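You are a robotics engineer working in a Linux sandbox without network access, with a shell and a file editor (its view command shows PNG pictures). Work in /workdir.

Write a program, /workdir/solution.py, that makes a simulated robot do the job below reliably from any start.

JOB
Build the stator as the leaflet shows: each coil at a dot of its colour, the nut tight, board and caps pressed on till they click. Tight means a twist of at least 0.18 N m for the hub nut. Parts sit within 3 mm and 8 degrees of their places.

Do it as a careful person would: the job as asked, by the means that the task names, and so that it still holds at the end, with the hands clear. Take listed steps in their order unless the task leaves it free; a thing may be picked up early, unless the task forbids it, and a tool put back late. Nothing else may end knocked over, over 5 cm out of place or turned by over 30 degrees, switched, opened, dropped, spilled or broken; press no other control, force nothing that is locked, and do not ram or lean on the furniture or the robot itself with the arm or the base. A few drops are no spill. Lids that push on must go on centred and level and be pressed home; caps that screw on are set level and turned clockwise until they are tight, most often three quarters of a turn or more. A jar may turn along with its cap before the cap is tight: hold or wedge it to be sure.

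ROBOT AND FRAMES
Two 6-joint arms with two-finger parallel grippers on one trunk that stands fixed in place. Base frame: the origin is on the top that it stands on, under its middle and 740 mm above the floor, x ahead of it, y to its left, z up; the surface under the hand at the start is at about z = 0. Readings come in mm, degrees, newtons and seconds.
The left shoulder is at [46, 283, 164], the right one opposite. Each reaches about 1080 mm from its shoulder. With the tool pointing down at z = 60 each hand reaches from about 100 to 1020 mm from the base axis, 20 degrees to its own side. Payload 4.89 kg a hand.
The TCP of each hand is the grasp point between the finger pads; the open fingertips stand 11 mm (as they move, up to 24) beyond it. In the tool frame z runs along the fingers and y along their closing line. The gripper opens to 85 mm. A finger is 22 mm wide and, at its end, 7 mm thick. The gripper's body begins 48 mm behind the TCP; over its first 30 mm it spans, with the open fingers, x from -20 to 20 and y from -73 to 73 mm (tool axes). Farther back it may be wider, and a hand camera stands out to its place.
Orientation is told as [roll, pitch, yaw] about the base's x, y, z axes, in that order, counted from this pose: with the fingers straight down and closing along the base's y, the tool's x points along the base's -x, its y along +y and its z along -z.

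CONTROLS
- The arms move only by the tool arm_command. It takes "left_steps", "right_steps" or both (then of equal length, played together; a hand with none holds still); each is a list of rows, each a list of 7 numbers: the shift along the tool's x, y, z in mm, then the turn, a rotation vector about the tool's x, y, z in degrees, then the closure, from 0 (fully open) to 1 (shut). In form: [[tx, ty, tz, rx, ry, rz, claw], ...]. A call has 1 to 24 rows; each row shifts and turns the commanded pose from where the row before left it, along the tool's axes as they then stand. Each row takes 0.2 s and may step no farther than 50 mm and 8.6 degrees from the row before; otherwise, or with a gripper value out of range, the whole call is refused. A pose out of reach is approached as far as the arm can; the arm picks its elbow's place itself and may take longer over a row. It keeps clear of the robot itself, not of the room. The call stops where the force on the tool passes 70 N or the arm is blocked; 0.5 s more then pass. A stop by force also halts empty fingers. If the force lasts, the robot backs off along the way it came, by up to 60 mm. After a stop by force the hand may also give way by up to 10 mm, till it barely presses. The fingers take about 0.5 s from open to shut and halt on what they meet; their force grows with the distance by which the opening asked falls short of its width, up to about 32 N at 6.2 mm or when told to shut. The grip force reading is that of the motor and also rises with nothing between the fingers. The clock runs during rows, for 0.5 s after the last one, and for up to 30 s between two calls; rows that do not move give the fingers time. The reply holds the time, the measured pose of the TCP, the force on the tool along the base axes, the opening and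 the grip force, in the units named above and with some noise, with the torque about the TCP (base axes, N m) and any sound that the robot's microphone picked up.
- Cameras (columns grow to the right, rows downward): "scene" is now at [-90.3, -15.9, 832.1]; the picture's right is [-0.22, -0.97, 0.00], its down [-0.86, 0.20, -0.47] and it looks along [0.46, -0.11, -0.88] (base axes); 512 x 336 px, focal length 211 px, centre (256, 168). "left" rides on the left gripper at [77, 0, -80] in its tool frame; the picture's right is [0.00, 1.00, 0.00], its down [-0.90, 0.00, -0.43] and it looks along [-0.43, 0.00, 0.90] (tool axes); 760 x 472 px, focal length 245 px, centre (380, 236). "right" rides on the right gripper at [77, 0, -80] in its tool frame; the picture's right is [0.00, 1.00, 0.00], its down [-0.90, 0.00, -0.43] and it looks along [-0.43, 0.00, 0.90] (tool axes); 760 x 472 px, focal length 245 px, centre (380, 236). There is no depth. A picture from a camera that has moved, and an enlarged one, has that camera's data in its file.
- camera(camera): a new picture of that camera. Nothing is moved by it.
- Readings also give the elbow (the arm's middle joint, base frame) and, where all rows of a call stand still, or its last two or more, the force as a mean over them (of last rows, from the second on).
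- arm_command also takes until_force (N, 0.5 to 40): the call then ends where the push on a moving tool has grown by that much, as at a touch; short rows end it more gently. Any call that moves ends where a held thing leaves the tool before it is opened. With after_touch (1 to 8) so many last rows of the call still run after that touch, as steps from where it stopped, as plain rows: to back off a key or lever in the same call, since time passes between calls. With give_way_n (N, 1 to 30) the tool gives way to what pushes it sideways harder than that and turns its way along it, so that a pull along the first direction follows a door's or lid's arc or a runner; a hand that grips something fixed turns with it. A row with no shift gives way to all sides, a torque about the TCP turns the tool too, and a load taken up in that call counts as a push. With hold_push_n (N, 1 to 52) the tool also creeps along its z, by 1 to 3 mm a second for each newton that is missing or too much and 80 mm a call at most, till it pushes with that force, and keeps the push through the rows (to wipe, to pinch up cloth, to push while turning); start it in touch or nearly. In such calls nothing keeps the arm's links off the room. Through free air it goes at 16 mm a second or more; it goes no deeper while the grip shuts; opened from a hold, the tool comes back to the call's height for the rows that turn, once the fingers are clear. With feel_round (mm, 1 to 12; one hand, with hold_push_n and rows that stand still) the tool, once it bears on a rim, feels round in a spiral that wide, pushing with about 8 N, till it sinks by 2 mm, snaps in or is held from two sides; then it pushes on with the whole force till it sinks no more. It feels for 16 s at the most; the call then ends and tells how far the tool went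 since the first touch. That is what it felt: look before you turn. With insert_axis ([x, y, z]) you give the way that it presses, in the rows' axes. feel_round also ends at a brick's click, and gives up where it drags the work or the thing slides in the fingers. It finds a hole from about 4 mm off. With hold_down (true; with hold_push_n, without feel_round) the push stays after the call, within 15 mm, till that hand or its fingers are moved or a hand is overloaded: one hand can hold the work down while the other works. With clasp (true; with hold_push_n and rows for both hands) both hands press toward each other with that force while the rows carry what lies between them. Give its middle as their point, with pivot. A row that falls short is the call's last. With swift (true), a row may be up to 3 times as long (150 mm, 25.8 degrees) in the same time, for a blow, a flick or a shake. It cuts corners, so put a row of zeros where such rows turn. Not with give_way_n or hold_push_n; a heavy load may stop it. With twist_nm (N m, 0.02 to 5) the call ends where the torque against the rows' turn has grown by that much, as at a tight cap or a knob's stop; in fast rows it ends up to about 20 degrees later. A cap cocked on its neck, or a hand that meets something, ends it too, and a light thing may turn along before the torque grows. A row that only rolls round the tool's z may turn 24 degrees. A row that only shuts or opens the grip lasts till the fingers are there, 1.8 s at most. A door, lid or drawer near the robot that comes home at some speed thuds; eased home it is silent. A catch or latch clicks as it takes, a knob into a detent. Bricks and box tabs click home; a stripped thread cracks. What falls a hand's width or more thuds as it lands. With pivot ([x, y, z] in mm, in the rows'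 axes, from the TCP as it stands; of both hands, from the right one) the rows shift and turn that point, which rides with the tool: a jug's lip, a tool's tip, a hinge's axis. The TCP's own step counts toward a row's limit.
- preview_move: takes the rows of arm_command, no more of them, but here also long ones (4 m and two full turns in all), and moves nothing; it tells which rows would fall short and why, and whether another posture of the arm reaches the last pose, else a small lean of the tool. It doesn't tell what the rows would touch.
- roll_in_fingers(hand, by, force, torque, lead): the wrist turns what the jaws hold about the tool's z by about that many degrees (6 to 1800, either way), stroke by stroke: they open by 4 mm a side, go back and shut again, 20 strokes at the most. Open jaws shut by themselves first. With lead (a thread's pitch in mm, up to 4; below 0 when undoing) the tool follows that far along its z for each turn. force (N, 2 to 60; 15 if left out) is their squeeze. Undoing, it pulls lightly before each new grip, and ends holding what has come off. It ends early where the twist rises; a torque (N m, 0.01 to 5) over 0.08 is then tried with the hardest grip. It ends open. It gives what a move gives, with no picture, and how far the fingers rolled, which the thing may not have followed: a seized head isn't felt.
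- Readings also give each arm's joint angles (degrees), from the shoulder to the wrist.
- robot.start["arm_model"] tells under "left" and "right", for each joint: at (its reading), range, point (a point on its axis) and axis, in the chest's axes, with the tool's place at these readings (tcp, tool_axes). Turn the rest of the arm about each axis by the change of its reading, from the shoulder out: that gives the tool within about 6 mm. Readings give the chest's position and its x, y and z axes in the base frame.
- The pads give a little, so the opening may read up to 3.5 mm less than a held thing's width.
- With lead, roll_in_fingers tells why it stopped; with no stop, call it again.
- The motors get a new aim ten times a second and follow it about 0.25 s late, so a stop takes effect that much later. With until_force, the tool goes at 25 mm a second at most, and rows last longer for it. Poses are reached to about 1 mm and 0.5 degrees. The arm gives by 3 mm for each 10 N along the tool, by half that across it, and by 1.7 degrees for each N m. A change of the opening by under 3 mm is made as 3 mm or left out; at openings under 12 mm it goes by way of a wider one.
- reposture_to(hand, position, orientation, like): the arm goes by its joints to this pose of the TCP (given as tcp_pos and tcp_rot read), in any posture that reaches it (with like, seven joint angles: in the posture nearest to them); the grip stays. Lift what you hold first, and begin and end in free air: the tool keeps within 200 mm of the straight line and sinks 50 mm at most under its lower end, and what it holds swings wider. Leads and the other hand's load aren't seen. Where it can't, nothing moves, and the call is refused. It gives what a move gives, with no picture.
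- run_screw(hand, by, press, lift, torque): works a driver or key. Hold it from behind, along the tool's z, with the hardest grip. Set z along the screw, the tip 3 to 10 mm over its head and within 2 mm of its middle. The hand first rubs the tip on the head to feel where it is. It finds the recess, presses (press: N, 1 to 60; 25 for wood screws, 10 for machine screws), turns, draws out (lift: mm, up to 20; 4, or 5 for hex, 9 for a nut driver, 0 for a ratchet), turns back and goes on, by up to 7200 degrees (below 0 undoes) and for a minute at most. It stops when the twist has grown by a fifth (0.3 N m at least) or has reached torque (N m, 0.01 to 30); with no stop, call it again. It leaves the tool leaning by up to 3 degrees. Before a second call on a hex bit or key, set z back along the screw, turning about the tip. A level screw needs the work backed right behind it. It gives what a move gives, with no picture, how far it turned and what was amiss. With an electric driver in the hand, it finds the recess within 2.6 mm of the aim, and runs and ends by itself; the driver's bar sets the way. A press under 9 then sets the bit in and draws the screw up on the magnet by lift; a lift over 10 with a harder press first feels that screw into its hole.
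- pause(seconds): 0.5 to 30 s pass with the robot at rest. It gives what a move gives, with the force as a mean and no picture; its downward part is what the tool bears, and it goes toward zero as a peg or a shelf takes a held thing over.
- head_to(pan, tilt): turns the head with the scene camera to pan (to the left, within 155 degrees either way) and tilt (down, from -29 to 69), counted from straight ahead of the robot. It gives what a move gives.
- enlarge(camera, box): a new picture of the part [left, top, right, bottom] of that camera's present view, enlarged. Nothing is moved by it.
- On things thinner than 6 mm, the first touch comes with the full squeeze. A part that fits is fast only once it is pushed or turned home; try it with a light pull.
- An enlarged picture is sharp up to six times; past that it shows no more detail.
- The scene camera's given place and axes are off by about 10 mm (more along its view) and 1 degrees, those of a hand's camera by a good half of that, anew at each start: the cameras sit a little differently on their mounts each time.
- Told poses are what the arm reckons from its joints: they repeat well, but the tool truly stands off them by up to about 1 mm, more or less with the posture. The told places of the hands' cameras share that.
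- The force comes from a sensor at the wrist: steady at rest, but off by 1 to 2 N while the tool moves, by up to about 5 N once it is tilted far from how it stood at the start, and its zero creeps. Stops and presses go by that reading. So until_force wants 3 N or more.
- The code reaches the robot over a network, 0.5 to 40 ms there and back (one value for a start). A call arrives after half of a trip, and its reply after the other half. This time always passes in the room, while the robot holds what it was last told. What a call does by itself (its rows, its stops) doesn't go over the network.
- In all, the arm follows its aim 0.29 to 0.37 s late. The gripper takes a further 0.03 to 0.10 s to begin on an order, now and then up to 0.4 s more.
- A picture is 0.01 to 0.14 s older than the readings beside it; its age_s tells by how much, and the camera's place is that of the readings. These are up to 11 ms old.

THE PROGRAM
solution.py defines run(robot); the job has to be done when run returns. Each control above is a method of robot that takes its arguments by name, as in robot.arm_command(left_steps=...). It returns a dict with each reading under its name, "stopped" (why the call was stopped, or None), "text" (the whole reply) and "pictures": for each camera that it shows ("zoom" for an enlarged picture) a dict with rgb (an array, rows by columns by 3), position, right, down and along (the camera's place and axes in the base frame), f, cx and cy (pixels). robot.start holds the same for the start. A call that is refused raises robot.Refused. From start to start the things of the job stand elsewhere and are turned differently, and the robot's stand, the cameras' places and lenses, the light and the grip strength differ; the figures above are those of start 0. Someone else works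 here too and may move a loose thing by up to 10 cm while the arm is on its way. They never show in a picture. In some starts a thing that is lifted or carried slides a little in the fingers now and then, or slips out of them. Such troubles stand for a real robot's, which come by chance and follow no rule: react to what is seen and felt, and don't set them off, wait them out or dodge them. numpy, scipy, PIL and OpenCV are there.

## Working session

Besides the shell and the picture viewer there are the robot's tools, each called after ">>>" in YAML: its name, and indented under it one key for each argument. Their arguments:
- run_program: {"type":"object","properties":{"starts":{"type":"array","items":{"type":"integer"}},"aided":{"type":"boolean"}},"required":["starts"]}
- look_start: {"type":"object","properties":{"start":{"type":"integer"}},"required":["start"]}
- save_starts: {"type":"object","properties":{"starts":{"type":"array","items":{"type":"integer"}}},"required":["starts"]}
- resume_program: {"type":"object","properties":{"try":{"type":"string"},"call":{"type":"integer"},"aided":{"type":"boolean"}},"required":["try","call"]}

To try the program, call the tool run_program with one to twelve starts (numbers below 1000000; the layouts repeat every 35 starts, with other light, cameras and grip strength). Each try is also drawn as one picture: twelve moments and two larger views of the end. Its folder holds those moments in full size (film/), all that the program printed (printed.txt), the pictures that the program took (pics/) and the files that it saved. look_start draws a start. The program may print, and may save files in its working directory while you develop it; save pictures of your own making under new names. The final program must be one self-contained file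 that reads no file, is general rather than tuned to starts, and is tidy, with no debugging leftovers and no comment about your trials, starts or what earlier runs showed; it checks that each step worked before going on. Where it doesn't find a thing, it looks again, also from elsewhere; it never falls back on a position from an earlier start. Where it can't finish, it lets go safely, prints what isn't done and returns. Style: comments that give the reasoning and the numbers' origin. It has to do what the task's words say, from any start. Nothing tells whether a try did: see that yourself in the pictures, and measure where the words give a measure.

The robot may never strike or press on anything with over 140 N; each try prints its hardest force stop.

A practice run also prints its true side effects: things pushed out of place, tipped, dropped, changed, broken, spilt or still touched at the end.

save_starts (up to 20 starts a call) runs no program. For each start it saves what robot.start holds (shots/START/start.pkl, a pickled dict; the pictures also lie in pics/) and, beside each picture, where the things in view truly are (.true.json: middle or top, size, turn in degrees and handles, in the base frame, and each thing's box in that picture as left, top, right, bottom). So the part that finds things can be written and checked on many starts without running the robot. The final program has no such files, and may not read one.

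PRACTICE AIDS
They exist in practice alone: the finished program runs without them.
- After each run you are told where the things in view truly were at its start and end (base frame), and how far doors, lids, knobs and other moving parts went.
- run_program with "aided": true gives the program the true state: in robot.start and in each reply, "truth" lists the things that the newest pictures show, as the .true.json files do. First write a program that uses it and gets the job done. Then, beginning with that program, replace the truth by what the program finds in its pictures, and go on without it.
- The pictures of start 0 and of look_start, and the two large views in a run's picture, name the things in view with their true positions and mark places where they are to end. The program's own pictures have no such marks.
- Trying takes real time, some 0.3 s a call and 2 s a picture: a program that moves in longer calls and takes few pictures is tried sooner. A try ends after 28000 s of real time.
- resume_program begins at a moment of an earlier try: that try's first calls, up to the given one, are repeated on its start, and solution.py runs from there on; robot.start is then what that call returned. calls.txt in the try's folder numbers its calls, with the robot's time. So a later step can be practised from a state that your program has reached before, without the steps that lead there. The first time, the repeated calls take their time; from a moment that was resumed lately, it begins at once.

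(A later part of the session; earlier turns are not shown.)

```bash
cd /workdir; cat src/50_room.py src/60_arm.py
```

```text
# ---------------------------------------------------------------------------------------------
# The room, as a map of heights, and ways through it
# ---------------------------------------------------------------------------------------------

MAP_CELL, MAP_CORNER, MAP_SIZE = 1.5, np.array([-800, -1200]), (1320, 1600)
UNKNOWN = 300           # taken as the height of all unseen; the leaflet, at 265, is the tallest
LOOSE = 55              # the top of a coil in its tray; loose things may turn up anywhere
HEADROOM = 15           # kept under hand and load while travelling


def map_cells(points, cell=MAP_CELL):
    return (np.asarray(points)[..., :2] - MAP_CORNER) / cell


def map_values(image, points):
    """The values of a map, of any cell size, under the points."""
    cells = map_cells(points, MAP_CELL * MAP_SIZE[0] / len(image)).astype(int)
    return image[np.clip(cells[..., 0], 0, image.shape[0] - 1),
                 np.clip(cells[..., 1], 0, image.shape[1] - 1)]


def paint(heights, corners):
    """Raises the map under a convex piece to that piece's top."""
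    cells = np.clip(map_cells(corners).astype(np.int32), 0, np.subtract(MAP_SIZE, 1))
    low, high = cells.min(0), cells.max(0) + 1
    patch = heights[low[0]:high[0], low[1]:high[1]]
    outline = cv2.convexHull((cells - low)[:, ::-1].astype(np.int32))
    np.maximum(patch, cv2.fillConvexPoly(np.zeros_like(patch), outline, round(corners[:, 2].max())),
               out=patch)


def disc(radius):
    return cv2.getStructuringElement(cv2.MORPH_ELLIPSE, (2 * radius + 1, 2 * radius + 1))


class Terrain:
    """The ground with things on it. The maps differ in how far the things are widened: by 1.5 mm
    for the fingers at work, 6 for comfort, 18 for travelling and 66 for finding open spots. In the
    domed one they are padded all round by the radius of the arm's links."""

    def __init__(self, ground, things):
        heights = ground.copy()
        for shape, pose in things:
            for corners in shape.pieces:
                paint(heights, apply(pose, corners))
        self.tight = cv2.dilate(heights, disc(1))
        coarse = cv2.dilate(heights, np.ones((4, 4), np.uint8), anchor=(0, 0))[::4, ::4].copy()
        widened = {size: cv2.dilate(coarse, disc(size)) for size in (1, 3, 6, 8, 10, 11)}   # 6 mm cells
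        self.roomy, self.wide, self.widest = widened[1], widened[3], widened[11]
        self.domed = np.max([image + int(np.sqrt(11 ** 2 - size ** 2) * 6) for size, image in widened.items()],
                            axis=0)
        self.travelled = np.maximum(self.wide, LOOSE)

    @staticmethod
    def headroom(heights, points):
        """The least height of each set of points above a map."""
        return (points[..., 2] - map_values(heights, points)).min(-1)

    def floor_seen(self, eye, place):
        """The height of what a part lies on, if it is seen in line with a place on the bench."""
        ray = np.linspace(eye, place, 200)
        floors = map_values(self.tight, ray)
        return floors[np.argmax(ray[:, 2] < floors + 10)]

    def tightness(self, poses, opening):
        """A cost for the hand's nearness to things at each pose; infinite where it would touch."""
        points = carry(poses, hand_points(round(opening)))
        return sum(np.where(self.headroom(heights, points) < 1, cost, 0)
                   for heights, cost in ((self.tight, np.inf), (self.roomy, 3), (self.wide, 1)))

    def link_headroom(self, links):
        ends = links[:, 2:7, :, None]
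        spines = ends[:, :, 0] + np.linspace(0, 1, 7)[:, None] * (ends[:, :, 1] - ends[:, :, 0])
        return self.headroom(self.domed, spines).min(1)


class Space:
    """Where one arm can be, with what it holds, while the other stands still."""

    def __init__(self, side, terrain, other_links, opening, hold=None):
        self.side, self.terrain, self.other_links = side, terrain, other_links
        self.opening, self.hold = opening, hold
        self.outline = hand_points(round(opening))[::3]
        if hold:
            self.outline = np.vstack([self.outline, apply(hold.pose, hold.kind.shape.points[::8])])

    def clearance(self, joints):
        """The room between the arm and the robot's body or, for its links, the terrain."""
        reached = np.isfinite(joints).all(1)
        links = forward(self.side, joints[reached], self.opening)[1]
        room = np.full(len(joints), -np.inf)
        room[reached] = np.minimum(body_clearance(self.side, joints[reached], links, self.other_links),
                                   self.terrain.link_headroom(links))
        return room

    def headroom(self, poses):
        return self.terrain.headroom(self.terrain.travelled, carry(poses, self.outline))

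    def lifts(self, poses):
        """How far each pose must go straight up before the hand may travel sideways."""
        return np.maximum(HEADROOM + 2 - self.headroom(poses), 0)

    def column_clearance(self, poses):
        """The least clearance at each pose and on the way up from it; a coil that is taken there
        hangs 40 mm below the fingers."""
        lifts, room = self.lifts(poses) + 40, np.full(len(poses), np.inf)
        for share in (0, 0.5, 1):
            raised = poses.copy()
            raised[:, 2, 3] += share * lifts
            room = np.minimum(room, self.clearance(backward(self.side, raised)))
        return room

    def route(self, start, end, margin):
        """Joint angles for the corners of a free way between two poses, or None. It is the
        shortest way through a set of stops whose legs all prove free; the set grows at need."""
        weights = np.array([1, 1, 1, 0.5, 0.5, 0.25])    # the wrist joints move least of the arm
        stops = backward(self.side, [shift(Z * lift) @ pose for lift in (0, 25, 70, 150, 280)
                                     for pose in (start, end)])
        at_ends, places = self.clearance(stops[:2]), np.array([start[:3, 3], end[:3, 3]])
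        if not np.isfinite(at_ends).all():
            return None

        def free(joints):
            poses = forward(self.side, joints)[0]
            # Close to a tight end the way may be as tight as that end.
            away = np.linalg.norm(poses[:, None, :3, 3] - places, axis=2)
            needed = np.minimum(margin, (at_ends - 2 + np.maximum(away - 30, 0) / 8).min(1))
            allowed = (self.clearance(joints) >= needed) & (self.headroom(poses) >= HEADROOM)
            if self.hold:               # a part that slips out should land where it can be fetched
                allowed &= map_values(self.terrain.wide, poses[:, :3, 3]) < UNKNOWN
            return allowed

        usable = np.isfinite(stops).all(1)
        usable[2:][usable[2:]] = free(stops[2:][usable[2:]])
        stops, verdicts, dice = stops[usable], {}, np.random.default_rng(0)

        def leg_is_free(leg):
            if leg not in verdicts:
                a, b = stops[list(leg)]
                count = int(np.abs((b - a) * weights).sum() / 1.2) + 3
                verdicts[leg] = free(np.linspace(a, b, count)[1:-1]).all()
            return verdicts[leg]

        for spread in (10, 20, 30, 40, 50, 50):
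            lengths = np.linalg.norm((stops[:, None] - stops) * weights, axis=2) + 3
            while True:
                for (a, b), is_free in verdicts.items():
                    if not is_free:
                        lengths[a, b] = lengths[b, a] = 0
                before = csgraph.dijkstra(lengths, indices=1, return_predecessors=True)[1]
                if before[0] < 0:
                    break
                way = [0]
                while way[-1] != 1:
                    way.append(before[way[-1]])
                if all(leg_is_free(tuple(sorted(leg))) for leg in zip(way, way[1:])):
                    return stops[way]
            mixes = stops[0] + dice.uniform(0, 1, (120, 6)) * (stops[1] - stops[0])
            noise = dice.normal(0, spread, mixes.shape)
            noise[:, 3] = noise[:, 1] + noise[:, 2] + noise[:, 3] / 2       # keeps the tool down
            stops = np.vstack([stops, (mixes + noise)[free(mixes + noise)][:30]])
        return None


# ---------------------------------------------------------------------------------------------
# One arm with its gripper and camera
# ---------------------------------------------------------------------------------------------

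CAMERA_PLACE = np.array([76.0, 0, -80])         # in the tool's frame
ROW_SHIFT, ROW_TURN = 40, 7.5                   # a little under the limits of a row
GIVE = 0.3                                      # mm that the arm yields to each newton along the tool


def straight(start, end, step=ROW_SHIFT):
    """Evenly spaced poses from start (left out) to end."""
    six = difference(start, end)
    count = int(np.ceil(max(np.linalg.norm(six[:3]) / step, np.linalg.norm(six[3:]) / ROW_TURN, 1)))
    return [start @ nudge(six * (k + 1) / count) for k in range(count)]


class Arm:
    """Rows add to the pose last commanded, not to the pose reached, so that pose is kept as aim.
    The arm may end up to 1 mm short of its aim, but only along the way that it last went."""

    def __init__(self, robot, name):
        self.robot, self.name, self.side = robot, name, SIDES[name]
        self.read(robot.start)
        self.aim, self.opening_asked = self.pose, FULL_OPENING
        self.first_picture = robot.start["pictures"][name]
        self.gains = white_balance(self.first_picture["rgb"])
        self.mount = inverse(self.pose) @ told_camera(self.first_picture)
        self.camera_error = np.eye(4)           # the true camera in the frame of the told one
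        self.hold, self.heard = None, ""

    def read(self, reply):
        angles = Rotation.from_euler("xyz", reply[f"{self.name}_tcp_rot"], degrees=True)
        self.pose = make_pose(angles.as_matrix(), reply[f"{self.name}_tcp_pos"]) @ DOWN
        self.opening = reply[f"{self.name}_gripper_width"]
        self.force = np.array(reply[f"{self.name}_contact_force"], float)
        self.joints = np.delete(reply[f"{self.name}_joint angles"], 2)      # a fixed place-holder

    @property
    def links(self):
        return forward(self.side, self.joints)[1][0]

    def call(self, control, **arguments):
        try:
            reply = getattr(self.robot, control)(**arguments)
        except self.robot.Refused as refusal:
            raise Trouble(f"{control} was refused: {refusal}") from refusal
        self.read(reply)
        self.heard += str(reply.get("heard") or "")
        return reply

    def rows(self, poses):
        """The argument that takes this hand from its aim through the poses."""
        claw = float(np.clip(1 - self.opening_asked / FULL_OPENING, 0, 1))
        steps = zip([self.aim] + poses, poses)
        return {f"{self.name}_steps": [[*difference(a, b).tolist(), claw] for a, b in steps]}

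    def would_reach(self, poses):
        """Whether the robot itself finds that the hand can go through these nearby poses."""
        return "fall short" not in self.robot.preview_move(**self.rows(poses))["text"]

    def follow(self, poses, **options):
        """Plays one row for each pose. Gives the last reply, which tells of a stop."""
        for first in range(0, len(poses), 24):
            chunk = poses[first:first + 24]
            reply = self.call("arm_command", **self.rows(chunk), **options)
            self.aim = chunk[-1]
            distance, angle = apart(self.pose, self.aim)
            # Half a degree of doubt about the aim grows to 8 mm over a long way.
            if reply["stopped"] or distance > 2.5 or angle > 1.5:
                self.aim = self.pose
            if "hold_push_n" in options and not reply["stopped"]:
                self.aim = self.pose @ shift(Z * GIVE * max(-self.force @ self.pose[:3, 2], 0))
            if self.hold and self.opening < self.hold.grip.width - 4.5:
                name, self.hold = self.hold.kind.name, None
                raise Lost(f"the {name} has left the fingers", self.pose[:3, 3])
            if reply["stopped"]:
                break
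            if (distance > 15 or angle > 4) and not options:
                raise Trouble(f"the {self.name} arm ended {distance:.0f} mm short of its aim")
        return reply

    def move(self, poses):
        """Goes through free air; two still rows let the arm settle for a picture."""
        reply = self.follow(poses + poses[-1:] * 2)
        if reply["stopped"]:
            raise Trouble(f"the {self.name} arm was stopped: {reply['stopped']}")

    def rise(self, height, step=12):
        """After a move straight up or down, the pose read is the aim, to 0.15 mm sideways."""
        self.move(straight(self.aim, shift(Z * height) @ self.aim, step))
        self.aim = self.pose

    def settle_on(self, goal):
        """Comes onto a nearby pose from just above, till it is met to 0.25 mm sideways."""
        for _ in range(3):
            over = shift(Z * 4) @ goal
            self.move(straight(self.aim, over, 12) + [over, goal])
            self.aim = self.pose
            if np.linalg.norm((self.pose - goal)[:2, 3]) < 0.25 and apart(self.pose, goal)[1] < 0.3:
                return

    def lower(self, z, step, force=5):
        """Goes straight down to height z, or till it touches. Tells whether it touched."""
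        goal = shift(Z * (z - self.aim[2, 3])) @ self.aim
        return bool(self.follow(straight(self.aim, goal, step), until_force=force)["stopped"])

    def push(self, force):
        """Pushes along the tool for a moment, and eases off again."""
        self.follow([self.aim] * 8, hold_push_n=force)
        self.follow(straight(self.aim, self.pose, 4))

    def set_opening(self, opening):
        self.opening_asked = opening
        return self.follow([self.aim] * 2)

    def travel(self, goal, space):
        """Goes straight up till it is clear of things, across by a free way, and straight down."""
        ends = np.array([self.aim, goal])
        start, end = (shift(Z * lift) @ pose for lift, pose in zip(space.lifts(ends), ends))
        for margin in (25, 10, 0):
            corners = space.route(start, end, margin)
            if corners is not None:
                break
        else:
            raise Trouble(f"the {self.name} arm has no free way to {goal[:3, 3].round()}")
        # The arm follows 0.3 s late and would cut corners, so it stands still at each of them.
        poses = straight(self.aim, start, 15) + [start]
        for a, b in zip(corners, corners[1:]):
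            fine = forward(self.side, np.linspace(a, b, 21))[0]
            pace = np.max([apart(*pair) for pair in zip(fine, fine[1:])], axis=0) * 20
            count = int(np.ceil(max(pace[0] / ROW_SHIFT, pace[1] / ROW_TURN, np.abs(b - a).max() / 8, 1)))
            leg = list(forward(self.side, np.linspace(a, b, count + 1)[1:])[0])
            poses += leg + leg[-1:] * 2
        self.move(poses + straight(end, goal, 20))

    def look(self, target=None, size=None):
        """A picture that spans size mm, top to bottom, around a target; else the whole view."""
        if target is None:
            picture = self.robot.camera(camera=self.name)["pictures"][self.name]
        else:
            wide = self.first_picture
            height, width = wide["rgb"].shape[:2]
            x, y, z = apply(inverse(self.pose @ self.mount @ self.camera_error), target)
            share = np.clip(wide["f"] * size / z / height, 1 / 6, 1)    # sharp up to six times
            half = np.array([width, height]) * share / 2
            centre = np.clip(np.array([x, y]) * wide["f"] / z + [wide["cx"], wide["cy"]],
                             half, [width, height] - half)
            frame = np.r_[centre - half, centre + half].round().astype(int).tolist()
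            picture = self.robot.enlarge(camera=self.name, box=frame)["pictures"]["zoom"]
        return View(picture, self.gains, self.camera_error, [(finger_shape(self.opening), self.pose)])
```

```bash
cd /workdir; cat src/70_workplace.py; cat x_dev.py opts.sh build.sh ed.py show.sh
```

```text
# ---------------------------------------------------------------------------------------------
# The workplace: what is known of it, and moving and looking in it
# ---------------------------------------------------------------------------------------------

# The idle arm points back and outward, hand 420 mm up: its shoulder then leaves the most room.
PARKED = np.array([-150.0, -10, 88, 78, 90, 0])
SIGHT = unit(np.array([-0.12, 0, 1]))   # in the tool's frame: a line of sight clear of the fingers


class Workplace:
    def __init__(self, robot):
        self.robot = robot
        self.arms = [Arm(robot, name) for name in SIDES]
        self.ground = np.full(MAP_SIZE, UNKNOWN, np.int16)
        for side in SIDES.values():
            self.lower_ground(shoulder(side), 290)
        self.hub = self.leaflet = None
        self.fixtures = [(MAST_FOOT, np.eye(4))]
        self.trays, self.spots = [], []         # spots are places of bare bench
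        self.loose, self.seated = [], {}        # the parts that lie about; the part in each seat
        self.setbacks = []                      # (arm, pose) where a hand had a trouble
        self.felt_home = set()                  # the seats whose part was felt or heard to go home

    def lower_ground(self, place, radius):
        """Notes that nothing there is taller than a coil in its tray."""
        cv2.circle(self.ground, map_cells(place)[::-1].astype(int), int(radius / MAP_CELL), LOOSE, -1)

    def things(self, without=None):
        """(shape, pose) of all that is known, but for the trays."""
        return self.fixtures + [part.thing for part in [*self.loose, *self.seated.values()]
                                if part is not without]

    def terrain(self, without=None):
        return Terrain(self.ground, self.things(without) + [(TRAY, tray) for tray in self.trays])

    def other(self, arm):
        return self.arms[arm is self.arms[0]]

    def space(self, arm, terrain, opening=FULL_OPENING, hold=None, other_links=None):
        """The room of an arm, by default with the other one parked."""
        if other_links is None:
            other_links = forward(-arm.side, PARKED)[1][0]
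        return Space(arm.side, terrain, other_links, opening, hold)

    def is_parked(self, arm):
        return np.abs(arm.joints - PARKED).max() < 3

    def park(self, arm):
        if not self.is_parked(arm):
            arm.travel(forward(arm.side, PARKED)[0][0],
                       self.space(arm, self.terrain(), arm.opening, other_links=self.other(arm).links))

    def go(self, arm, goal):
        self.park(self.other(arm))
        opening = arm.opening if arm.hold else arm.opening_asked
        try:
            arm.travel(goal, self.space(arm, self.terrain(), opening, arm.hold))
        except Trouble as trouble:
            if not isinstance(trouble, Lost):
                self.setbacks.append((arm, goal))
            raise

    def effort(self, arm, poses, space):
        """What it costs to take the tool to each pose: 1 for each 100 degrees of the joints, and up
        to 6 as the clearance shrinks; infinite where there is none. Each setback at about that pose
        costs 3, and counts as 4 mm less clearance."""
        setbacks = np.zeros(len(poses))
        for pose in (pose for other, pose in self.setbacks if other is arm):
            gaps = poses - pose
            setbacks += (np.hypot(*gaps[:, :2, 3].T) < 30) & (np.abs(gaps[:, :3, :3]).max((1, 2)) < 0.4)
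        room = space.column_clearance(poses) - 4 * setbacks
        travel = np.abs(backward(arm.side, poses) - arm.joints) @ [1, 1, 1, 0.5, 0.5, 0.3]
        return np.where(room > 0, travel / 100 + np.interp(room, [0, 10, 25], [6, 2, 0]) + 3 * setbacks, np.inf)

    def viewpoints(self, target, distance, slant, unlike):
        """(arm, pose) for looks at a place from about that distance, the easiest first. slant is
        the sine of the best angle off the vertical. Where a picture is given, the line of sight is
        at least 30 degrees off that one's."""
        terrain, options = self.terrain(), []
        axes = [spin @ turn(Y * lean) @ DOWN for lean in (0, -20, 20, -40) for spin in spins(30)]
        poses = np.array([shift(target) @ each @ shift(-CAMERA_PLACE - SIGHT * distance) for each in axes])
        for arm in self.arms:
            space = self.space(arm, terrain)
            poses = np.array([shift(Z * lift) @ pose for lift, pose in zip(space.lifts(poses), poses)])
            for pose, cost in zip(poses, self.effort(arm, poses, space)):
                sight = np.array([apply(pose, CAMERA_PLACE), target])
                way = sight[0] - target
                if np.isinf(cost) or unlike and unit(way) @ unit(unlike.eye - target) > np.cos(np.radians(30)):
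                    continue
                own = forward(arm.side, backward(arm.side, pose))[1][0, :5]
                gaps = segment_gaps(sight, np.concatenate([own, space.other_links, MAST]))
                gap = (gaps - np.r_[LINK_RADII[:5], LINK_RADII, MAST_RADII]).min()
                cost += 5 * abs(np.hypot(*unit(way)[:2]) - slant) + 6 * abs(np.linalg.norm(way) / distance - 1)
                if terrain.headroom(terrain.tight, np.linspace(target + 25 * unit(way), sight[0], 60)) < 0:
                    cost += 4                   # something is in the way
                options.append((cost + max(30 - gap, 0) / 6, arm, pose))
        return [option[1:] for option in sorted(options, key=lambda option: option[0])]

    def look(self, arm, target=None, size=None):
        """A hand's picture, less what shows the robot."""
        links = zip([*arm.links[:7], *self.other(arm).links, *MAST], [*LINK_RADII[:7], *LINK_RADII, *MAST_RADII])
        return arm.look(target, size).without(capsules=links)

    def go_and_look(self, target, distance, size, skip=0, slant=0.0, unlike=None):
        """Takes a hand to a viewpoint, leaving out the first few, and gives its picture."""
        for arm, pose in self.viewpoints(target, distance, slant, unlike)[skip:skip + 3]:
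            try:
                self.go(arm, pose)
            except Trouble as trouble:
                print(trouble)
                continue
            return self.look(arm, target, size)
        raise Trouble(f"no hand can look at {np.round(target)}")

    def find_hub(self):
        """The head's picture tells where to look; a hand's camera must then see the twelve dots."""
        head = self.robot.start["pictures"]["scene"]
        view = View(head, white_balance(head["rgb"]))
        guess = guess_hub(view, view.on_level(view.centre, 50), 450)
        for skip, around in enumerate([None, (350, 0), (350, 300), (350, -300), (150, 0)]):
            if around is not None:
                target = np.array([*around, 0.0])
                guess = guess_hub(self.go_and_look(target, 500, 800), target, 300)
            view = self.go_and_look(guess[:3, 3] + 73 * Z, 350, 220, skip=skip)
            ring = find_dots(view, guess, 45, range(0, 180, 5))
            if ring is not None:
                return shift([*ring[:2, 3], 0]) @ turn(Z * heading(ring[:3, 0]))
        raise Trouble("the hub was not found")

    def calibrate_camera(self, arm):
        """Turns the hand over the hub: low above its middle, and high to either side of it. Gives
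        the close and the wide pictures."""
        space, close, wide, rings = self.space(arm, self.terrain()), [], [], []
        for share, offset in zip(np.linspace(0, 1, 5), [(0, 0, 0), (0, 110, -150), (0, 0, 0), (0, -110, -150), (0, 0, 0)]):
            poses = np.array([shift(self.hub[:3, 3] + Z * 155) @ spin @ DOWN @ shift(offset) for spin in spins(15)])
            poses = poses[(space.column_clearance(poses) > 10) & (space.lifts(poses) < 40)]
            if len(poses) == 0:
                continue
            poses = poses[np.argsort(backward(arm.side, poses)[:, 5])]
            pose = poses[round(share * (len(poses) - 1))]
            self.go(arm, shift(Z * space.lifts(pose[None])) @ pose)
            view = arm.look(self.hub[:3, 3] + 73 * Z, 120)
            ring = find_dots(view, self.hub, 20, (-3, 0, 3))
            if ring is not None:
                close.append(view)
                rings.append(ring)
            wide.append(self.look(arm))
        if len(rings) < 4:
            raise Trouble(f"the {arm.name} camera does not show the hub's dots")
        arm.camera_error, self.hub, miss = calibrate(close, rings)
        log(arm.name, difference(np.eye(4), arm.camera_error), self.hub[:2, 3], heading(self.hub[:3, 0]), miss)
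        if miss > 0.5:
            raise Trouble(f"the {arm.name} camera's pictures of the hub disagree by {miss:.1f} mm")
        for view in close + wide:
            view.camera = view.told @ arm.camera_error
        return close, wide

    def set_up(self):
        """Finds the fixed things and calibrates the cameras."""
        self.hub = self.find_hub()
        self.lower_ground(self.hub[:3, 3], 180)         # the leaflet is farther off than this
        self.fixtures.append((HUB, self.hub))
        close, wide = [], []
        for arm in sorted(self.arms, key=self.is_parked):
            more = self.calibrate_camera(arm)
            close, wide = close + more[0], wide + more[1]
        self.hub = face_key(close, self.hub)
        self.leaflet, score = find_leaflet([view.without(self.fixtures) for view in wide], self.hub)
        log("leaflet", self.leaflet[:2, 3], heading(self.leaflet[:3, 0]), score, "key", heading(self.hub[:3, 0]))
        if score < 0.45:
            raise Trouble("the leaflet was not found")
        self.fixtures[1:] = [(HUB, self.hub), (LEAFLET, self.leaflet)]
        # The station's bench is 1400 mm long; what lies beyond it and behind the rail stays unknown.
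        bench = map_cells(apply(self.leaflet, box((-800, RAIL), (-700, 700), (0, 0))))
        cv2.fillConvexPoly(self.ground, cv2.convexHull(bench[:, ::-1].astype(np.int32)), 0)

    def tiles(self, sweep):
        """Places whose pictures together cover the bench; each sweep has them elsewhere."""
        busy = min(self.arms, key=self.is_parked)
        columns = sorted(np.array([-480, -160, 160, 480]) + (0, 110, -110)[sweep % 3],
                         key=lambda y: np.linalg.norm(apply(self.leaflet, [0, y, 0]) - shoulder(busy.side)))
        return [apply(self.leaflet, [x - 60 * (sweep % 3), y, 0]) for number, y in enumerate(columns)
                for x in (-380, -140, 100)[::(-1) ** number] if x < 0 or abs(y) > LEAFLET_HALF]

    def sweep(self, places, skip):
        """Wide pictures of those places that a hand can look at."""
        for place in places:
            try:
                yield self.go_and_look(place, 440, 400, skip=skip)
            except Trouble as trouble:
                print(trouble)

    def missing(self):
        """The kind of each part that is still needed and whose place is not known."""
        kinds = [seat.kind for seat in SEATS if seat not in self.seated]
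        for part in self.loose:
            kinds.remove(part.kind)
        return kinds

    def news(self, view):
        """A picture without what is known already. Only the hub and what is built on it are left
        in, for a part may have fallen there."""
        built = [(HUB, self.hub)] + [part.thing for part in self.seated.values()]
        others = [thing for thing in self.fixtures if thing[0] is not HUB] + [part.thing for part in self.loose]
        return view.without(others).knowing(built)

    def examine(self, part):
        """Looks closely at a supposed part from two sides. Gives the part as it lies, or None."""
        middle, size = part.corners.mean(0), 2 * part.kind.shape.radius + 90
        try:
            first = self.go_and_look(middle, 220, size, slant=0.3)
            views = [first, self.go_and_look(middle, 220, size, slant=0.3, unlike=first)]
        except Trouble as trouble:
            print(trouble)
            return None
        score, pose = recognise_freely([self.news(view).behind(self.things()) for view in views], part.kind, middle)
        for view in views:
            log("examine", part.kind.name, round(score, 2), pose[:3, 3], pose[2, :3], middle, picture=(view, part.kind.shape, pose))
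        return Part(part.kind, pose) if score > SURE else None

    def survey(self, number):
        """Looks over the whole bench, for each number from other sides, and finds the trays and
        the bare spots anew. Gives the pictures."""
        views = list(self.sweep(self.tiles(number), 3 * number))
        places, chart = chart_bench([view.without(self.things()) for view in views], self.hub[:3, 3])
        self.trays = find_trays(places, chart)
        bare = (cv2.erode(cv2.blur(chart, (5, 5)), disc(12)) > 0.3) & (map_values(self.ground, places) == 0)
        self.spots = places[::10, ::10][bare[::10, ::10]] * [1, 1, 0]
        log("trays", [(tray[:2, 3], heading(tray[:3, 0])) for tray in self.trays], len(self.spots))
        return views

    def search(self, near=None):
        """Looks for the missing parts: first twice at the place where one was lost, then all over
        the bench. What is seen poorly, or lies right where the trouble was, is examined."""
        looks = [] if near is None else [functools.partial(self.sweep, [near * [1, 1, 0]], skip) for skip in (0, 8)]
        looks += [functools.partial(self.survey, number) for number in range(3)]
        dismissed = []
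        for number, look in enumerate(looks):
            if not self.missing():
                return
            views, terrain = [self.news(view) for view in look()], self.terrain()
            sightings = [sighting for view in views for sighting in
                         spot_parts(view, self.missing(), terrain, near is not None or number > 0)]
            for _, score, part in sorted(sightings, key=lambda sighting: (sighting[0], -sighting[1])):
                if not self.is_new(part, dismissed):
                    continue
                log("seen", part.kind.name, part.pose[:3, 3].round(), part.pose[2, :3].round(1), round(score, 2))
                if score < SURE or near is not None and np.hypot(*(part.pose[:3, 3] - near)[:2]) < 30:
                    dismissed.append(part)
                    part = self.examine(part)
                if part and self.is_new(part, []):
                    self.loose.append(part)

    def is_new(self, part, dismissed):
        """Whether such a part is missing, and this one is neither known nor was looked at in vain."""
        alike = [other for other in [*self.seated.values(), *dismissed] if other.kind is part.kind]
        return part.kind in self.missing() and not any(part.overlaps(other) for other in self.loose + alike)

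    def forget(self, place, radius):
        self.loose = [part for part in self.loose if np.linalg.norm((part.pose[:3, 3] - place)[:2]) > radius]




# ---- development harness ----
import pickle,time,os
np.set_printoptions(suppress=True,precision=2,linewidth=200)
try: exec(open('/workdir/x_opts.py').read())
except FileNotFoundError: pass
ALLK={k.name:k for g in BY_SIZE for k in g}
class Counted:
    def __init__(s,r,n): s._r=r;s.n=n;s.start=r.start;s.Refused=r.Refused;s.clock=0;s.truth=None
    def __getattr__(s,name):
        f=getattr(s._r,name)
        def g(**k):
            s.n+=1;r=f(**k);s.clock=r.get('clock',s.clock)
            if r.get('truth'): s.truth=r['truth']
            st=r.get('stopped')
            if (st and 'as much as was asked' not in st and 'torque asked' not in st) or (r.get('heard') and 'snap' not in str(r.get('heard'))): _note(f'   [{s.n}] {name} stopped={st} heard={r.get("heard")}')
            if name=='arm_command' and 'short' in r['text']: _note(f'   [{s.n}] TEXT',[l[:250] for l in r['text'].splitlines() if 'short' in l])
            return r
        return g
G={}
import builtins
def _note(*a):
    with open('log.txt','a') as o: builtins.print(*a,file=o)
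def print(*a):
    _note('!!',*a);G['np']=G.get('np',0)+1
    if G['np']<8 or str(a[0]).startswith(('Stopped','Not done','The stator')): builtins.print(f'[{G["r"].n}]',*a)
class Abort(Exception): pass
def _overlay(v,shape,T,size=300):
    im=np.clip(v.rgb[:,:,::-1],0,255).astype(np.uint8).copy()
    ch=visible_edges(v,shape,T);u=v.pixels(apply(T,shape.points[ch]))
    c=v.pixels(apply(T,shape.corners));lo=c.min(0);hi=c.max(0);m=(lo+hi)/2;h=(hi-lo).max()*.62;k=size/2/h
    out=cv2.warpAffine(im,np.array([[k,0,size/2-k*m[0]],[0,k,size/2-k*m[1]]]),(size,size),flags=cv2.INTER_AREA)
    for p in (u-m)*k+size/2: cv2.circle(out,(int(p[0]*16),int(p[1]*16)),10,(255,0,255),-1,cv2.LINE_AA,4)
    return out
def log(*a,picture=None,fatal=False):
    r=G['r'];f=lambda x:f'{x:.2f}' if isinstance(x,float) else str(x)
    _note(f'[{r.n} {r.clock:.0f}s {time.time()-G["t"]:.0f}r]',*map(f,a))
    if picture:
        os.makedirs('fits',exist_ok=True);o=_overlay(*picture);t=f'{r.n} {a[0]} {a[1]} {a[2] if a[0]=="look" else ""}'
        cv2.putText(o,t,(4,14),0,.45,(0,0,0),3);cv2.putText(o,t,(4,14),0,.45,(255,255,255),1);cv2.imwrite(f'fits/{r.n:04d}_{a[0]}.png',o)
        v=picture[0];pickle.dump(dict(rgb=v.rgb.astype(np.float16),told=v.told,camera=v.camera,focal=v.focal,centre=v.centre,level=v.bench_level,unmasked=v.unmasked,pose=picture[2],what=a[:2],
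            arms=[(x.pose,x.opening,x.hold and (x.hold.kind.name,x.hold.kind.grips.index(x.hold.grip),x.hold.pose)) for x in G['b'].arms],state=_state(G['b'],False)),open(f'fits/{r.n:04d}_{a[0]}.pkl','wb')) if globals().get('KEEP') else None
    if fatal and globals().get('STOP_ON_TROUBLE'): raise Abort()
def _state(b,full=True):
    d=dict(n=G['r'].n,hub=b.hub,leaflet=b.leaflet,trays=b.trays,spots=b.spots,loose=[(p.kind.name,p.pose) for p in b.loose],seated=[(SEATS.index(s),p.pose) for s,p in b.seated.items()])
    if full: d.update(ground=cv2.imencode('.png',b.ground.astype(np.uint16))[1],arms=[{k:v for k,v in a.__dict__.items() if k not in('robot','hold')} for a in b.arms])
    return d
def _restore(b,d):
    b.hub,b.leaflet,b.trays,b.spots=d['hub'],d['leaflet'],d['trays'],d['spots']
    b.ground=cv2.imdecode(d['ground'],-1).astype(np.int16);b.fixtures=[(MAST_FOOT,np.eye(4)),(HUB,b.hub),(LEAFLET,b.leaflet)]
    b.loose=[Part(ALLK[n],T) for n,T in d['loose']];b.seated={SEATS[i]:Part(SEATS[i].kind,T) for i,T in d['seated']}
_Builder=Builder;_run=run
class Builder(_Builder):
    def __init__(s,robot):
        G['b']=s
        if G['d']:
            Arm.__init__=lambda a,robot,name:a.__dict__.update(G['d']['arms'][name=='right'],robot=robot,hold=None)
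        super().__init__(robot)
        if G['d']:
            _restore(s,G['d'])
            for a in s.arms:
                if np.linalg.norm(a.pose[:3,3]-robot.start[a.name+'_tcp_pos'])>3: print('replay diverged');raise Abort()
    def set_up(s):
        if not G['d']: super().set_up()
    def search(s,*a):
        if not G['d'] or G.get('begun'): super().search(*a)
    def fill(s,seat):
        G['begun']=True
        if seat in s.seated or SEATS.index(seat) in globals().get('SKIP',()): return
        i=SEATS.index(seat);os.makedirs('states',exist_ok=True);pickle.dump(_state(s),open(f'states/{i}.pkl','wb'))
        if i>=globals().get('UNTIL',99): raise Abort()
        log('=== seat',i,seat.name);super().fill(seat)
def run(robot):
    G['d']=pickle.load(open(RESUME,'rb')) if globals().get('RESUME') else None
    G['t']=time.time();G['r']=Counted(robot,G['d']['n'] if G['d'] else 0)
    try: _run(G['r'])
    except Abort: print('aborted')
    log('end')
    if globals().get('HIDE'): robot.head_to(pan=0,tilt=-29)
#!/bin/bash
# opts.sh [run state] [UNTIL] [STOP]
cd /workdir
if [ -n "$1" ] && [ "$1" != - ]; then R="'/workdir/runs/$1/states/$2.pkl'"; python -c "import pickle;print('call',pickle.load(open($R,'rb'))['n'])"; else R=None; fi
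echo "KEEP=True;STOP_ON_TROUBLE=${4:-True};RESUME=$R;UNTIL=${3:-99}" > x_opts.py
./build.sh x_dev.py
#!/bin/bash
cd /workdir; cat src/*.py > lib.py; if [ -n "$1" ]; then cat lib.py "$@" > solution.py; else cp lib.py solution.py; fi
def sub(f,a,b):
    f='/workdir/src/'+f;s=open(f).read();assert s.count(a)==1,(f,a,s.count(a));open(f,'w').write(s.replace(a,b))
def between(f,a,z,b):
    """replace from the start of a up to (not including) z"""
    f='/workdir/src/'+f;s=open(f).read();assert s.count(a)==1,(f,a,s.count(a));i=s.index(a);j=s.index(z,i) if z else len(s);open(f,'w').write(s[:i]+b+s[j:])
show () 
{ 
    awk -v a=$2 -v b=$3 '{ if (match($0,/^ *\[[0-9]+/)) {n=substr($0,RSTART,RLENGTH); gsub(/[^0-9]/,"",n); cur=n+0} if (cur>=a && cur<=b) print substr($0,1,200)}' runs/$1/log.txt
}
```

```bash
cd /workdir; cat src/80_builder.py
```

```text
# ---------------------------------------------------------------------------------------------
# Choosing grips, and putting the parts in
# ---------------------------------------------------------------------------------------------

LEANS = (0, -7, 7, -15, 15, -22, 22, -30, 30, -38, 38, -45, 45)     # of the tool, for a part to be put down
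ASIDES = (0, -4, 4, -8, 8)              # off the pads' middle, to keep a finger's corner clear
MOST_LEAN = 56                          # a hand that leans more would meet the bench
HOME = 1.5                              # how far above its seat a part may seem once it is home


@dataclass(eq=False)
class Plan:
    """Which hand takes which part how, and in what pose it then puts it on the bench; with no
    such end it takes the part to its seat."""
    cost: float
    arm: Arm
    part: Part
    hold: Hold
    end: np.ndarray = None

    @property
    def tool(self):
        grip = self.hold.grip
        return self.part.pose @ grip.frame @ turn(Z * grip.skew) @ inverse(self.hold.pose @ grip.frame)


def cheapest(plans, count, alike):
    """The cheapest feasible plans, no two of them alike."""
    chosen = []
    for plan in sorted(plans, key=lambda plan: plan.cost):
        if len(chosen) < count and np.isfinite(plan.cost) and not any(alike(plan, other) for other in chosen):
            chosen.append(plan)
    return chosen


class Builder(Workplace):
    def base(self, seat):
        """The shape and the last known pose of what a seat is measured from."""
        if seat.on_plate:
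            return next(part.thing for part in self.seated.values() if part.kind is TERMINAL_PLATE)
        return DOT_RING, self.hub

    def parts_for(self, seat):
        return [part for part in self.loose if part.kind is seat.kind]

    def hand_costs(self, arm, poses, terrain, opening):
        costs = terrain.tightness(poses, opening)
        fits = np.isfinite(costs)
        if fits.any():
            costs[fits] += self.effort(arm, poses[fits], self.space(arm, terrain, opening))
        return costs

    def picks(self, part, grips, terrain, leans=(0,), asides=(0,)):
        """Plans, as yet without an end, for the best ways to take a part with these grips."""
        up = part.pose[2, :3]
        floor = (part.kind.shape.corners @ up).min() + 1.8
        options = []
        for grip, lean in itertools.product(grips, leans):
            axes = part.pose @ grip.frame @ turn(Y * lean)
            if abs(axes[2, 1]) > 0.5 or axes[2, 2] < np.cos(np.radians(MOST_LEAN)):
                continue
            for aside in asides:
                tool, cover = grip.tool(lean, aside, up, floor)
                if cover > 0.2:
                    flaws = 2 * (1 - cover) + 8 * abs(axes[2, 1]) + abs(aside) / 16 + abs(grip.skew) / 6
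                    options.append(Plan(flaws, None, part, Hold(part.kind, grip, inverse(tool))))
        plans = {arm: [] for arm in self.arms}
        for gape in {option.hold.grip.gape for option in options}:
            chosen = [option for option in options if option.hold.grip.gape == gape]
            tools = np.array([option.tool for option in chosen])
            for arm in self.arms:
                plans[arm] += [replace(option, cost=option.cost + cost, arm=arm)
                               for option, cost in zip(chosen, self.hand_costs(arm, tools, terrain, gape))]

        def alike(a, b):
            return a.hold.grip.gape == b.hold.grip.gape and np.abs(a.tool - b.tool)[:3, :3].max() < 0.12

        return [plan for arm in self.arms for plan in cheapest(plans[arm], 10, alike)]

    def end_costs(self, arm, hold, ends, terrain, lean=MOST_LEAN):
        """What it costs to put a held part in each of these poses, the tool leaning so far at most."""
        tools = ends @ inverse(hold.pose)
        costs = np.where(-tools[:, 2, 2] > np.cos(np.radians(lean)), 0, np.inf)
        fits = np.isfinite(costs)
        if fits.any():
            costs[fits] += self.hand_costs(arm, tools[fits], terrain, hold.grip.release)
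        return costs

    def best_seating(self, arm, hold, seat, terrain):
        """The least cost of putting a held part in its seat, and the part's pose there."""
        ends = self.base(seat)[1] @ seat.place @ np.array(seat.kind.likenesses)
        # The hand pushes and rolls along its own axis, so a part must not have swung far in it.
        costs = self.end_costs(arm, hold, shift(Z * HOME) @ ends, terrain, 3 if seat.kind is HUB_NUT else 10)
        if seat.kind is HUB_NUT:        # the wrist needs room for its strokes
            costs += np.nan_to_num(np.abs(backward(arm.side, ends @ inverse(hold.pose))[:, 5])) / 30
        return costs.min(), ends[costs.argmin()]

    def open_spots(self, arm, near, terrain):
        """Free spots of the bench where a hand can work at ease: the nearest, and a few farther off."""
        spots = self.spots[map_values(terrain.widest, self.spots) == 0]
        spots = spots[np.argsort(np.linalg.norm(spots - near, axis=1))]
        spots = np.vstack([spots[:12], spots[12:150:6]])
        tools = np.array([shift(spot + 30 * Z) @ spin @ DOWN for spot in spots for spin in spins(90)])
        room = self.space(arm, terrain).column_clearance(tools.reshape(-1, 4, 4))
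        return spots[(room.reshape(-1, 4) > 25).sum(1) >= 3][:20]

    def relays(self, pick, spots, terrain):
        """The plan completed in each of twelve headings, by the best spot to put the part on."""
        if len(spots) == 0:
            return []
        standing = pick.hold.kind.standing(inverse(pick.hold.grip.frame))
        ends = np.array([[shift(spot) @ spin @ standing for spot in spots] for spin in spins(30)])
        costs = (self.end_costs(pick.arm, pick.hold, ends.reshape(-1, 4, 4), terrain).reshape(12, -1)
                 + np.linalg.norm(spots - pick.part.pose[:3, 3], axis=1) / 150)
        return [replace(pick, cost=pick.cost + row.min(), end=poses[row.argmin()])
                for row, poses in zip(costs, ends)]

    def first_step(self, part, seat, stops, terrain):
        """The first step of a way to the seat with so many stops on the bench, or None. At its
        last stop the part is stood upright; the stops before move or turn it till that is possible."""
        kind = part.kind
        if stops == 0:
            grips = [grip for grip in kind.grips if grip.assembles and (part.pose @ grip.frame)[2, 2] > 0.95]
            plans = self.picks(part, grips, terrain)
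            for plan in plans:
                plan.cost += self.best_seating(plan.arm, plan.hold, seat, terrain)[0]
            return next(iter(cheapest(plans, 1, None)), None)
        grips = [grip for grip in kind.grips if grip.rights == (stops == 1)]
        picks = self.picks(part, grips, terrain, LEANS, ASIDES)
        spots = {arm: self.open_spots(arm, part.pose[:3, 3], terrain) for arm in {pick.arm for pick in picks}}
        plans = cheapest([plan for pick in picks for plan in self.relays(pick, spots[pick.arm], terrain)], 8,
                         lambda a, b: np.less(kind.gap(a.end, b.end), (100, 40)).all())
        return next((plan for plan in plans
                     if self.first_step(Part(kind, plan.end), seat, stops - 1, terrain)), None)

    def plan(self, parts, seat):
        """The first step of the shortest and easiest way to take one of these parts to the seat."""
        for stops in range(4):
            plans = [self.first_step(part, seat, stops, self.terrain(without=part)) for part in parts]
            if any(plans):
                return min(filter(None, plans), key=lambda plan: plan.cost)
        raise Lost(f"no hand can take the {seat.kind.name} to its seat", parts[0].pose[:3, 3])

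    def above(self, arm, tool, least=0.0):
        """The lowest pose over tool, and at least that far over it, where the hand may travel."""
        space = self.space(arm, self.terrain(), arm.opening if arm.hold else arm.opening_asked, arm.hold)
        return shift(Z * max(space.lifts(tool[None])[0], least)) @ tool

    def look_again(self, plan):
        """Corrects a part's pose from just above it; it may have been moved in the meantime."""
        arm, part = plan.arm, plan.part
        kind, middle = part.kind, part.corners.mean(0)
        view = self.look(arm, middle, 2 * kind.shape.radius + 40).behind(self.things(without=part))
        floor = map_values(self.terrain(without=part).tight, part.corners).min()
        resting = recognise(view, kind, middle, floor, kind.rests, 14)
        as_known = recognise(view, kind, middle, part.corners[:, 2].min(), [[kind.standing(part.pose)]], 14)
        score, pose = resting if resting[0] > 0.9 * as_known[0] else as_known
        log("look", kind.name, round(score, 2), pose[:3, 3], difference(part.pose, pose), round(resting[0], 2), picture=(view, kind.shape, pose))
        if score < SURE:
            self.setbacks.append((arm, plan.tool))      # so that the next look is from another side
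            raise Lost(f"the {kind.name} is not at {middle.round()}", middle)
        part.pose = pose

    def approach(self, seat):
        """Takes a hand over a part for this seat, and gives the plan for it."""
        def is_over(plan):
            distance, angle = apart(arm.pose, self.above(arm, plan.tool, 50))
            return plan.arm is arm and plan.hold.grip.gape == arm.opening_asked and max(distance, angle) < 20

        plan = self.plan(self.parts_for(seat), seat)
        for _ in range(8):
            arm = plan.arm
            arm.opening_asked = plan.hold.grip.gape
            self.go(arm, self.above(arm, plan.tool, 50))
            self.look_again(plan)
            while is_over(plan := self.plan([plan.part], seat)):
                over = self.above(arm, plan.tool, 50)
                if arm.would_reach([over] + straight(over, plan.tool, 15)):
                    return plan
                log("refused", arm.name, plan.tool[:3, 3], plan.tool[:3, 2], self.space(arm, self.terrain(), arm.opening).column_clearance(plan.tool[None]))
                self.setbacks.append((arm, plan.tool))
        raise Lost(f"the {seat.kind.name} seems to lie differently at each look", plan.part.pose[:3, 3])

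    def pick(self, plan):
        arm, grip, place = plan.arm, plan.hold.grip, plan.part.pose[:3, 3]
        arm.settle_on(self.above(arm, plan.tool, 50))
        arm.lower(plan.tool[2, 3], 4)
        if arm.pose[2, 3] > plan.tool[2, 3] + 3:
            raise Lost(f"the fingers were stopped on the way to the {plan.part.kind.name}", place)
        arm.follow([arm.aim] * 2)
        arm.set_opening(grip.width - 7)         # the full squeeze
        log("grip", arm.name, arm.opening, difference(plan.tool, arm.pose), arm.force)
        if not -3.5 < arm.opening - grip.width < 1.5:
            raise Lost(f"the fingers shut to {arm.opening:.0f} mm on the {plan.part.kind.name}", place)
        self.loose.remove(plan.part)
        # The pads centre the part between them; otherwise it stays where it was seen.
        offset = difference(plan.tool, arm.pose)[:3] * [1, 0, 1]
        arm.hold = Hold(plan.hold.kind, grip, shift(-offset) @ plan.hold.pose)

    def check_hold(self, arm):
        hold = arm.hold
        middle = apply(arm.pose @ hold.pose, hold.kind.shape.corners).mean(0)
        view = arm.look(middle, 2.2 * hold.kind.shape.radius)
        pose, share = see_hold(view, hold, arm.pose)
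        log("hold", round(share, 2), pose[:3, 3] - hold.pose[:3, 3], difference(np.eye(4), pose @ inverse(hold.pose))[3:], picture=(view, hold.kind.shape, arm.pose @ pose))
        if share > 0.3:
            hold.pose = pose

    def measure_base(self, arm, seat):
        """The pose of hub or plate as this hand sees it from here. The arm's own error differs from
        posture to posture, and the plate has some play."""
        shape, pose = self.base(seat)
        others = [thing for thing in self.things() if thing[1] is not pose or thing[0] is HUB]
        if arm.hold:
            others.append((arm.hold.kind.shape, arm.pose @ arm.hold.pose))
        view = self.look(arm, apply(pose, shape.corners).mean(0), 110).behind(others)
        pose, share = fit_edges([view], shape, pose, [1.5, 1.5, 0.7, 0.3, 0.3, 2], widest=2.2)
        log("base", round(share, 2), pose[:3, 3], difference(self.base(seat)[1], pose), picture=(view, shape, pose))
        if share < 0.4:
            raise Trouble(f"the place for the {seat.name} is not in sight")
        return pose

    def withdraw(self, arm):
        """Rises slowly, straight up, till the hand is clear or the arm has no more room."""
        top = self.above(arm, arm.pose, np.clip(200 - arm.pose[2, 3], 0, 50))
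        way = np.array(straight(arm.pose, top, 5))
        room = self.space(arm, self.terrain(), arm.opening).clearance(backward(arm.side, way))
        arm.rise(np.cumprod(room >= min(room[0], 0) - 6).mean() * (top - arm.pose)[2, 3], 6)

    def let_go(self, arm):
        opening, arm.hold = arm.hold.grip.release, None
        arm.set_opening(opening)

    def put_down(self, arm, end):
        """Stands the held part on the bench."""
        kind = arm.hold.kind
        self.go(arm, self.above(arm, end @ inverse(arm.hold.pose)))
        self.check_hold(arm)
        tool = end @ inverse(arm.hold.pose)
        arm.settle_on(self.above(arm, tool))
        arm.lower(tool[2, 3] + 6, 4) or arm.lower(tool[2, 3] - 3, 1, force=3)
        log("down", arm.pose[2, 3] - tool[2, 3], arm.force)
        if arm.pose[2, 3] > tool[2, 3] + 4:
            raise Trouble(f"something is in the way at {end[:3, 3].round()}")
        self.let_go(arm)
        self.loose.append(Part(kind, end))
        self.withdraw(arm)

    def line_up(self, arm, seat):
        """Brings the held part right over its seat. Gives the part's pose in that seat."""
        terrain = self.terrain()

        def seating():
            cost, end = self.best_seating(arm, arm.hold, seat, terrain)
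            if not np.isfinite(cost):
                raise Trouble(f"the {seat.name} cannot be put in as it is held")
            return end

        end = seating()
        place = inverse(self.base(seat)[1]) @ end
        stance = self.above(arm, end @ inverse(arm.hold.pose))
        if seat.kind is TERMINAL_PLATE:         # right under it, the dots would be hidden
            stances = np.array([self.above(arm, stance @ shift(polar(90, angle))) for angle in range(90, 271, 30)])
            stance = stances[(self.hand_costs(arm, stances, terrain, arm.opening) + stances[:, 2, 3] / 20
                              + np.abs(np.linspace(-1, 1, 7))).argmin()]
        self.go(arm, stance)
        self.check_hold(arm)
        seating()
        end = self.measure_base(arm, seat) @ place
        arm.settle_on(self.above(arm, end @ inverse(arm.hold.pose)))
        return end

    def feel_down(self, arm, seat, z):
        """Lowers the tool toward height z till the part rests on its seat or its catch. Where it
        lands on a rim instead, the hand feels round for the way in."""
        for _ in range(3):
            arm.lower(z - 3, 2)
            log("touch", arm.pose[2, 3] - z, arm.force, arm.heard)
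            if arm.pose[2, 3] < z + seat.catch + HOME:
                return
            reply = arm.follow([arm.aim] * 3, hold_push_n=8, feel_round=3)
            log("felt", arm.pose[2, 3] - z, arm.force)
        raise Trouble(f"the {seat.name} stops {arm.pose[2, 3] - z:.0f} mm above its seat")

    def press(self, arm, seat, z):
        """Pushes harder and harder till it clicks; such fits take up to 45 N."""
        for push in (20, 35, 50):
            if "snap" not in arm.heard:
                arm.push(push)
                log("press", push, arm.pose[2, 3] - z, arm.force, arm.heard)
        if "snap" not in arm.heard:
            raise Trouble(f"the {seat.name} did not click")

    def tighten(self, arm, z):
        """Runs the nut down its thread, about six turns of 2 mm, and tightens it with some margin."""
        for _ in range(5):
            reply = arm.call("roll_in_fingers", hand=arm.name, by=1800, force=25, torque=0.3, lead=2)
            arm.aim, arm.opening_asked = arm.pose, arm.opening
            log("roll", arm.pose[2, 3] - z, reply["stopped"], reply.get("fingers rolled"), arm.opening)
            if reply["stopped"]:
                break
        if "torque asked" not in str(reply["stopped"]) or arm.pose[2, 3] > z + 4:
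            arm.hold = None             # the rolling ends with the fingers open
            raise Lost("the nut has not come tight on the spacer", arm.pose[:3, 3])

    def see_seated(self, view, seat, ends):
        """The part that a picture shows in about one of these poses; None if it is not there."""
        shape, view = seat.kind.shape, view.behind(self.things())
        starts = itertools.product(ends, spins(10, 60) if seat.kind is HUB_NUT else AS_IS,
                                   [polar(0, 0)] + [polar(1.2, angle) for angle in (0, 120, 240)])
        fits = [(*fit_edges([view], shape, shift(aside) @ end @ spin, [1, 1, 1, 1, 1, 4]), end)
                for end, spin, aside in starts]
        pose, share, end = max(fits, key=lambda fit: fit[1])
        log("confirm", round(share, 2), difference(end, pose), picture=(view, shape, pose))
        return Part(seat.kind, pose) if share > 0.45 and apart(end, pose)[0] < 3 else None

    def drive_home(self, arm, seat, end):
        """Takes the held part from right over its seat into it, lets go and checks by eye."""
        z, arm.heard = (end @ inverse(arm.hold.pose))[2, 3], ""
        self.feel_down(arm, seat, z)
        if seat.kind is HUB_NUT:
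            self.tighten(arm, z)
        elif seat.catch:
            self.press(arm, seat, z)
        self.felt_home.add(seat)
        self.let_go(arm)
        self.withdraw(arm)
        shape = seat.kind.shape
        part = self.see_seated(self.look(arm, apply(end, shape.corners).mean(0), 2.4 * shape.radius), seat, [end])
        if part is None:
            raise Lost(f"the {seat.name} is not seen in its seat", end[:3, 3])
        self.seated[seat] = part

    def check_seat(self, seat):
        """A part that went missing near its seat may well be in it, or lie on its catch."""
        home = self.base(seat)[1] @ seat.place
        rises = [0] if seat in self.felt_home else np.arange(0, seat.catch + 1, 2)
        for skip in (0, 5):
            view = self.go_and_look(home[:3, 3], 200, 2.4 * seat.kind.shape.radius + seat.catch, skip=skip)
            part = self.see_seated(view, seat, [shift(Z * rise) @ home for rise in rises])
            if part is None:
                continue
            if seat in self.felt_home or not seat.catch:
                self.seated[seat] = part
            else:
                self.loose.append(part)
            return
        self.felt_home.discard(seat)

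    def back_off(self):
        """Takes the hands clear after a trouble; one that holds no known part opens first."""
        for arm in self.arms:
            if not self.is_parked(arm):
                if arm.hold is None and arm.opening_asked < arm.opening - 2:
                    arm.set_opening(arm.opening + 8)
                self.withdraw(arm)

    def put_aside(self, arm):
        terrain = self.terrain()
        held = Plan(0, arm, Part(arm.hold.kind, arm.pose @ arm.hold.pose), arm.hold)
        plans = cheapest(self.relays(held, self.open_spots(arm, arm.pose[:3, 3], terrain), terrain), 1, None)
        if not plans:
            raise Trouble(f"there is no room to put the {arm.hold.kind.name} down")
        self.put_down(arm, plans[0].end)

    def take(self, seat):
        """Picks up a part for this seat. One that cannot go there yet is put down elsewhere."""
        plan = self.approach(seat)
        try:
            self.pick(plan)
        except Trouble:
            self.setbacks.append((plan.arm, plan.tool))
            raise
        home = self.base(seat)[1] @ seat.place
        if plan.end is not None:
            self.put_down(plan.arm, plan.end)
        elif apart(home, plan.part.pose)[0] < seat.catch + 3:       # already on its stud or thread
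            self.drive_home(plan.arm, seat, shift(Z * (home - plan.part.pose)[2, 3]) @ plan.part.pose)

    def recover(self, seat, trouble):
        """Takes the hands clear after a trouble, and finds again whatever it may have moved."""
        if isinstance(trouble, Lost):
            self.forget(trouble.place, 120)
        self.back_off()
        if isinstance(trouble, Lost):
            if np.hypot(*(trouble.place - self.hub[:3, 3])[:2]) < 120:
                self.check_seat(seat)
            self.search(trouble.place)

    def fill(self, seat):
        """Gets a part into its seat. After a trouble it goes on from what it then finds; a part
        that twice will not go in is put down and taken anew."""
        trouble, tries = None, 0
        for _ in range(30):
            arm = next((arm for arm in self.arms if arm.hold), None)
            try:
                if trouble:
                    self.recover(seat, trouble)
                elif arm and tries < 2:
                    tries += 1
                    self.drive_home(arm, seat, self.line_up(arm, seat))
                elif arm:
                    self.put_aside(arm)
                else:
                    if not self.parts_for(seat):
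                        self.search()
                    if not self.parts_for(seat):
                        print(f"the {seat.kind.name} was not found")
                        break
                    tries = 0
                    self.take(seat)
                trouble = None
            except Trouble as new_trouble:
                trouble = new_trouble
                print(trouble)
                log("trouble", fatal=True)
            if seat in self.seated:
                return
        raise Trouble(f"the {seat.name} could not be put in")

    def leave(self):
        """Puts down what is still held and takes both hands well away."""
        steps = [self.back_off] + [functools.partial(self.put_aside, arm) for arm in self.arms if arm.hold]
        for step in steps + [functools.partial(self.park, arm) for arm in self.arms]:
            try:
                step()
            except Trouble as trouble:
                print(trouble)


def run(robot):
    builder = Builder(robot)
    try:
        builder.set_up()
        builder.search()
        for seat in SEATS:
            builder.fill(seat)
    except Trouble as trouble:
        print(f"Stopped: {trouble}")
    builder.leave()
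    undone = [seat.name for seat in SEATS if seat not in builder.seated]
    print("Not done: " + ", ".join(undone) if undone else "The stator is built.")
```

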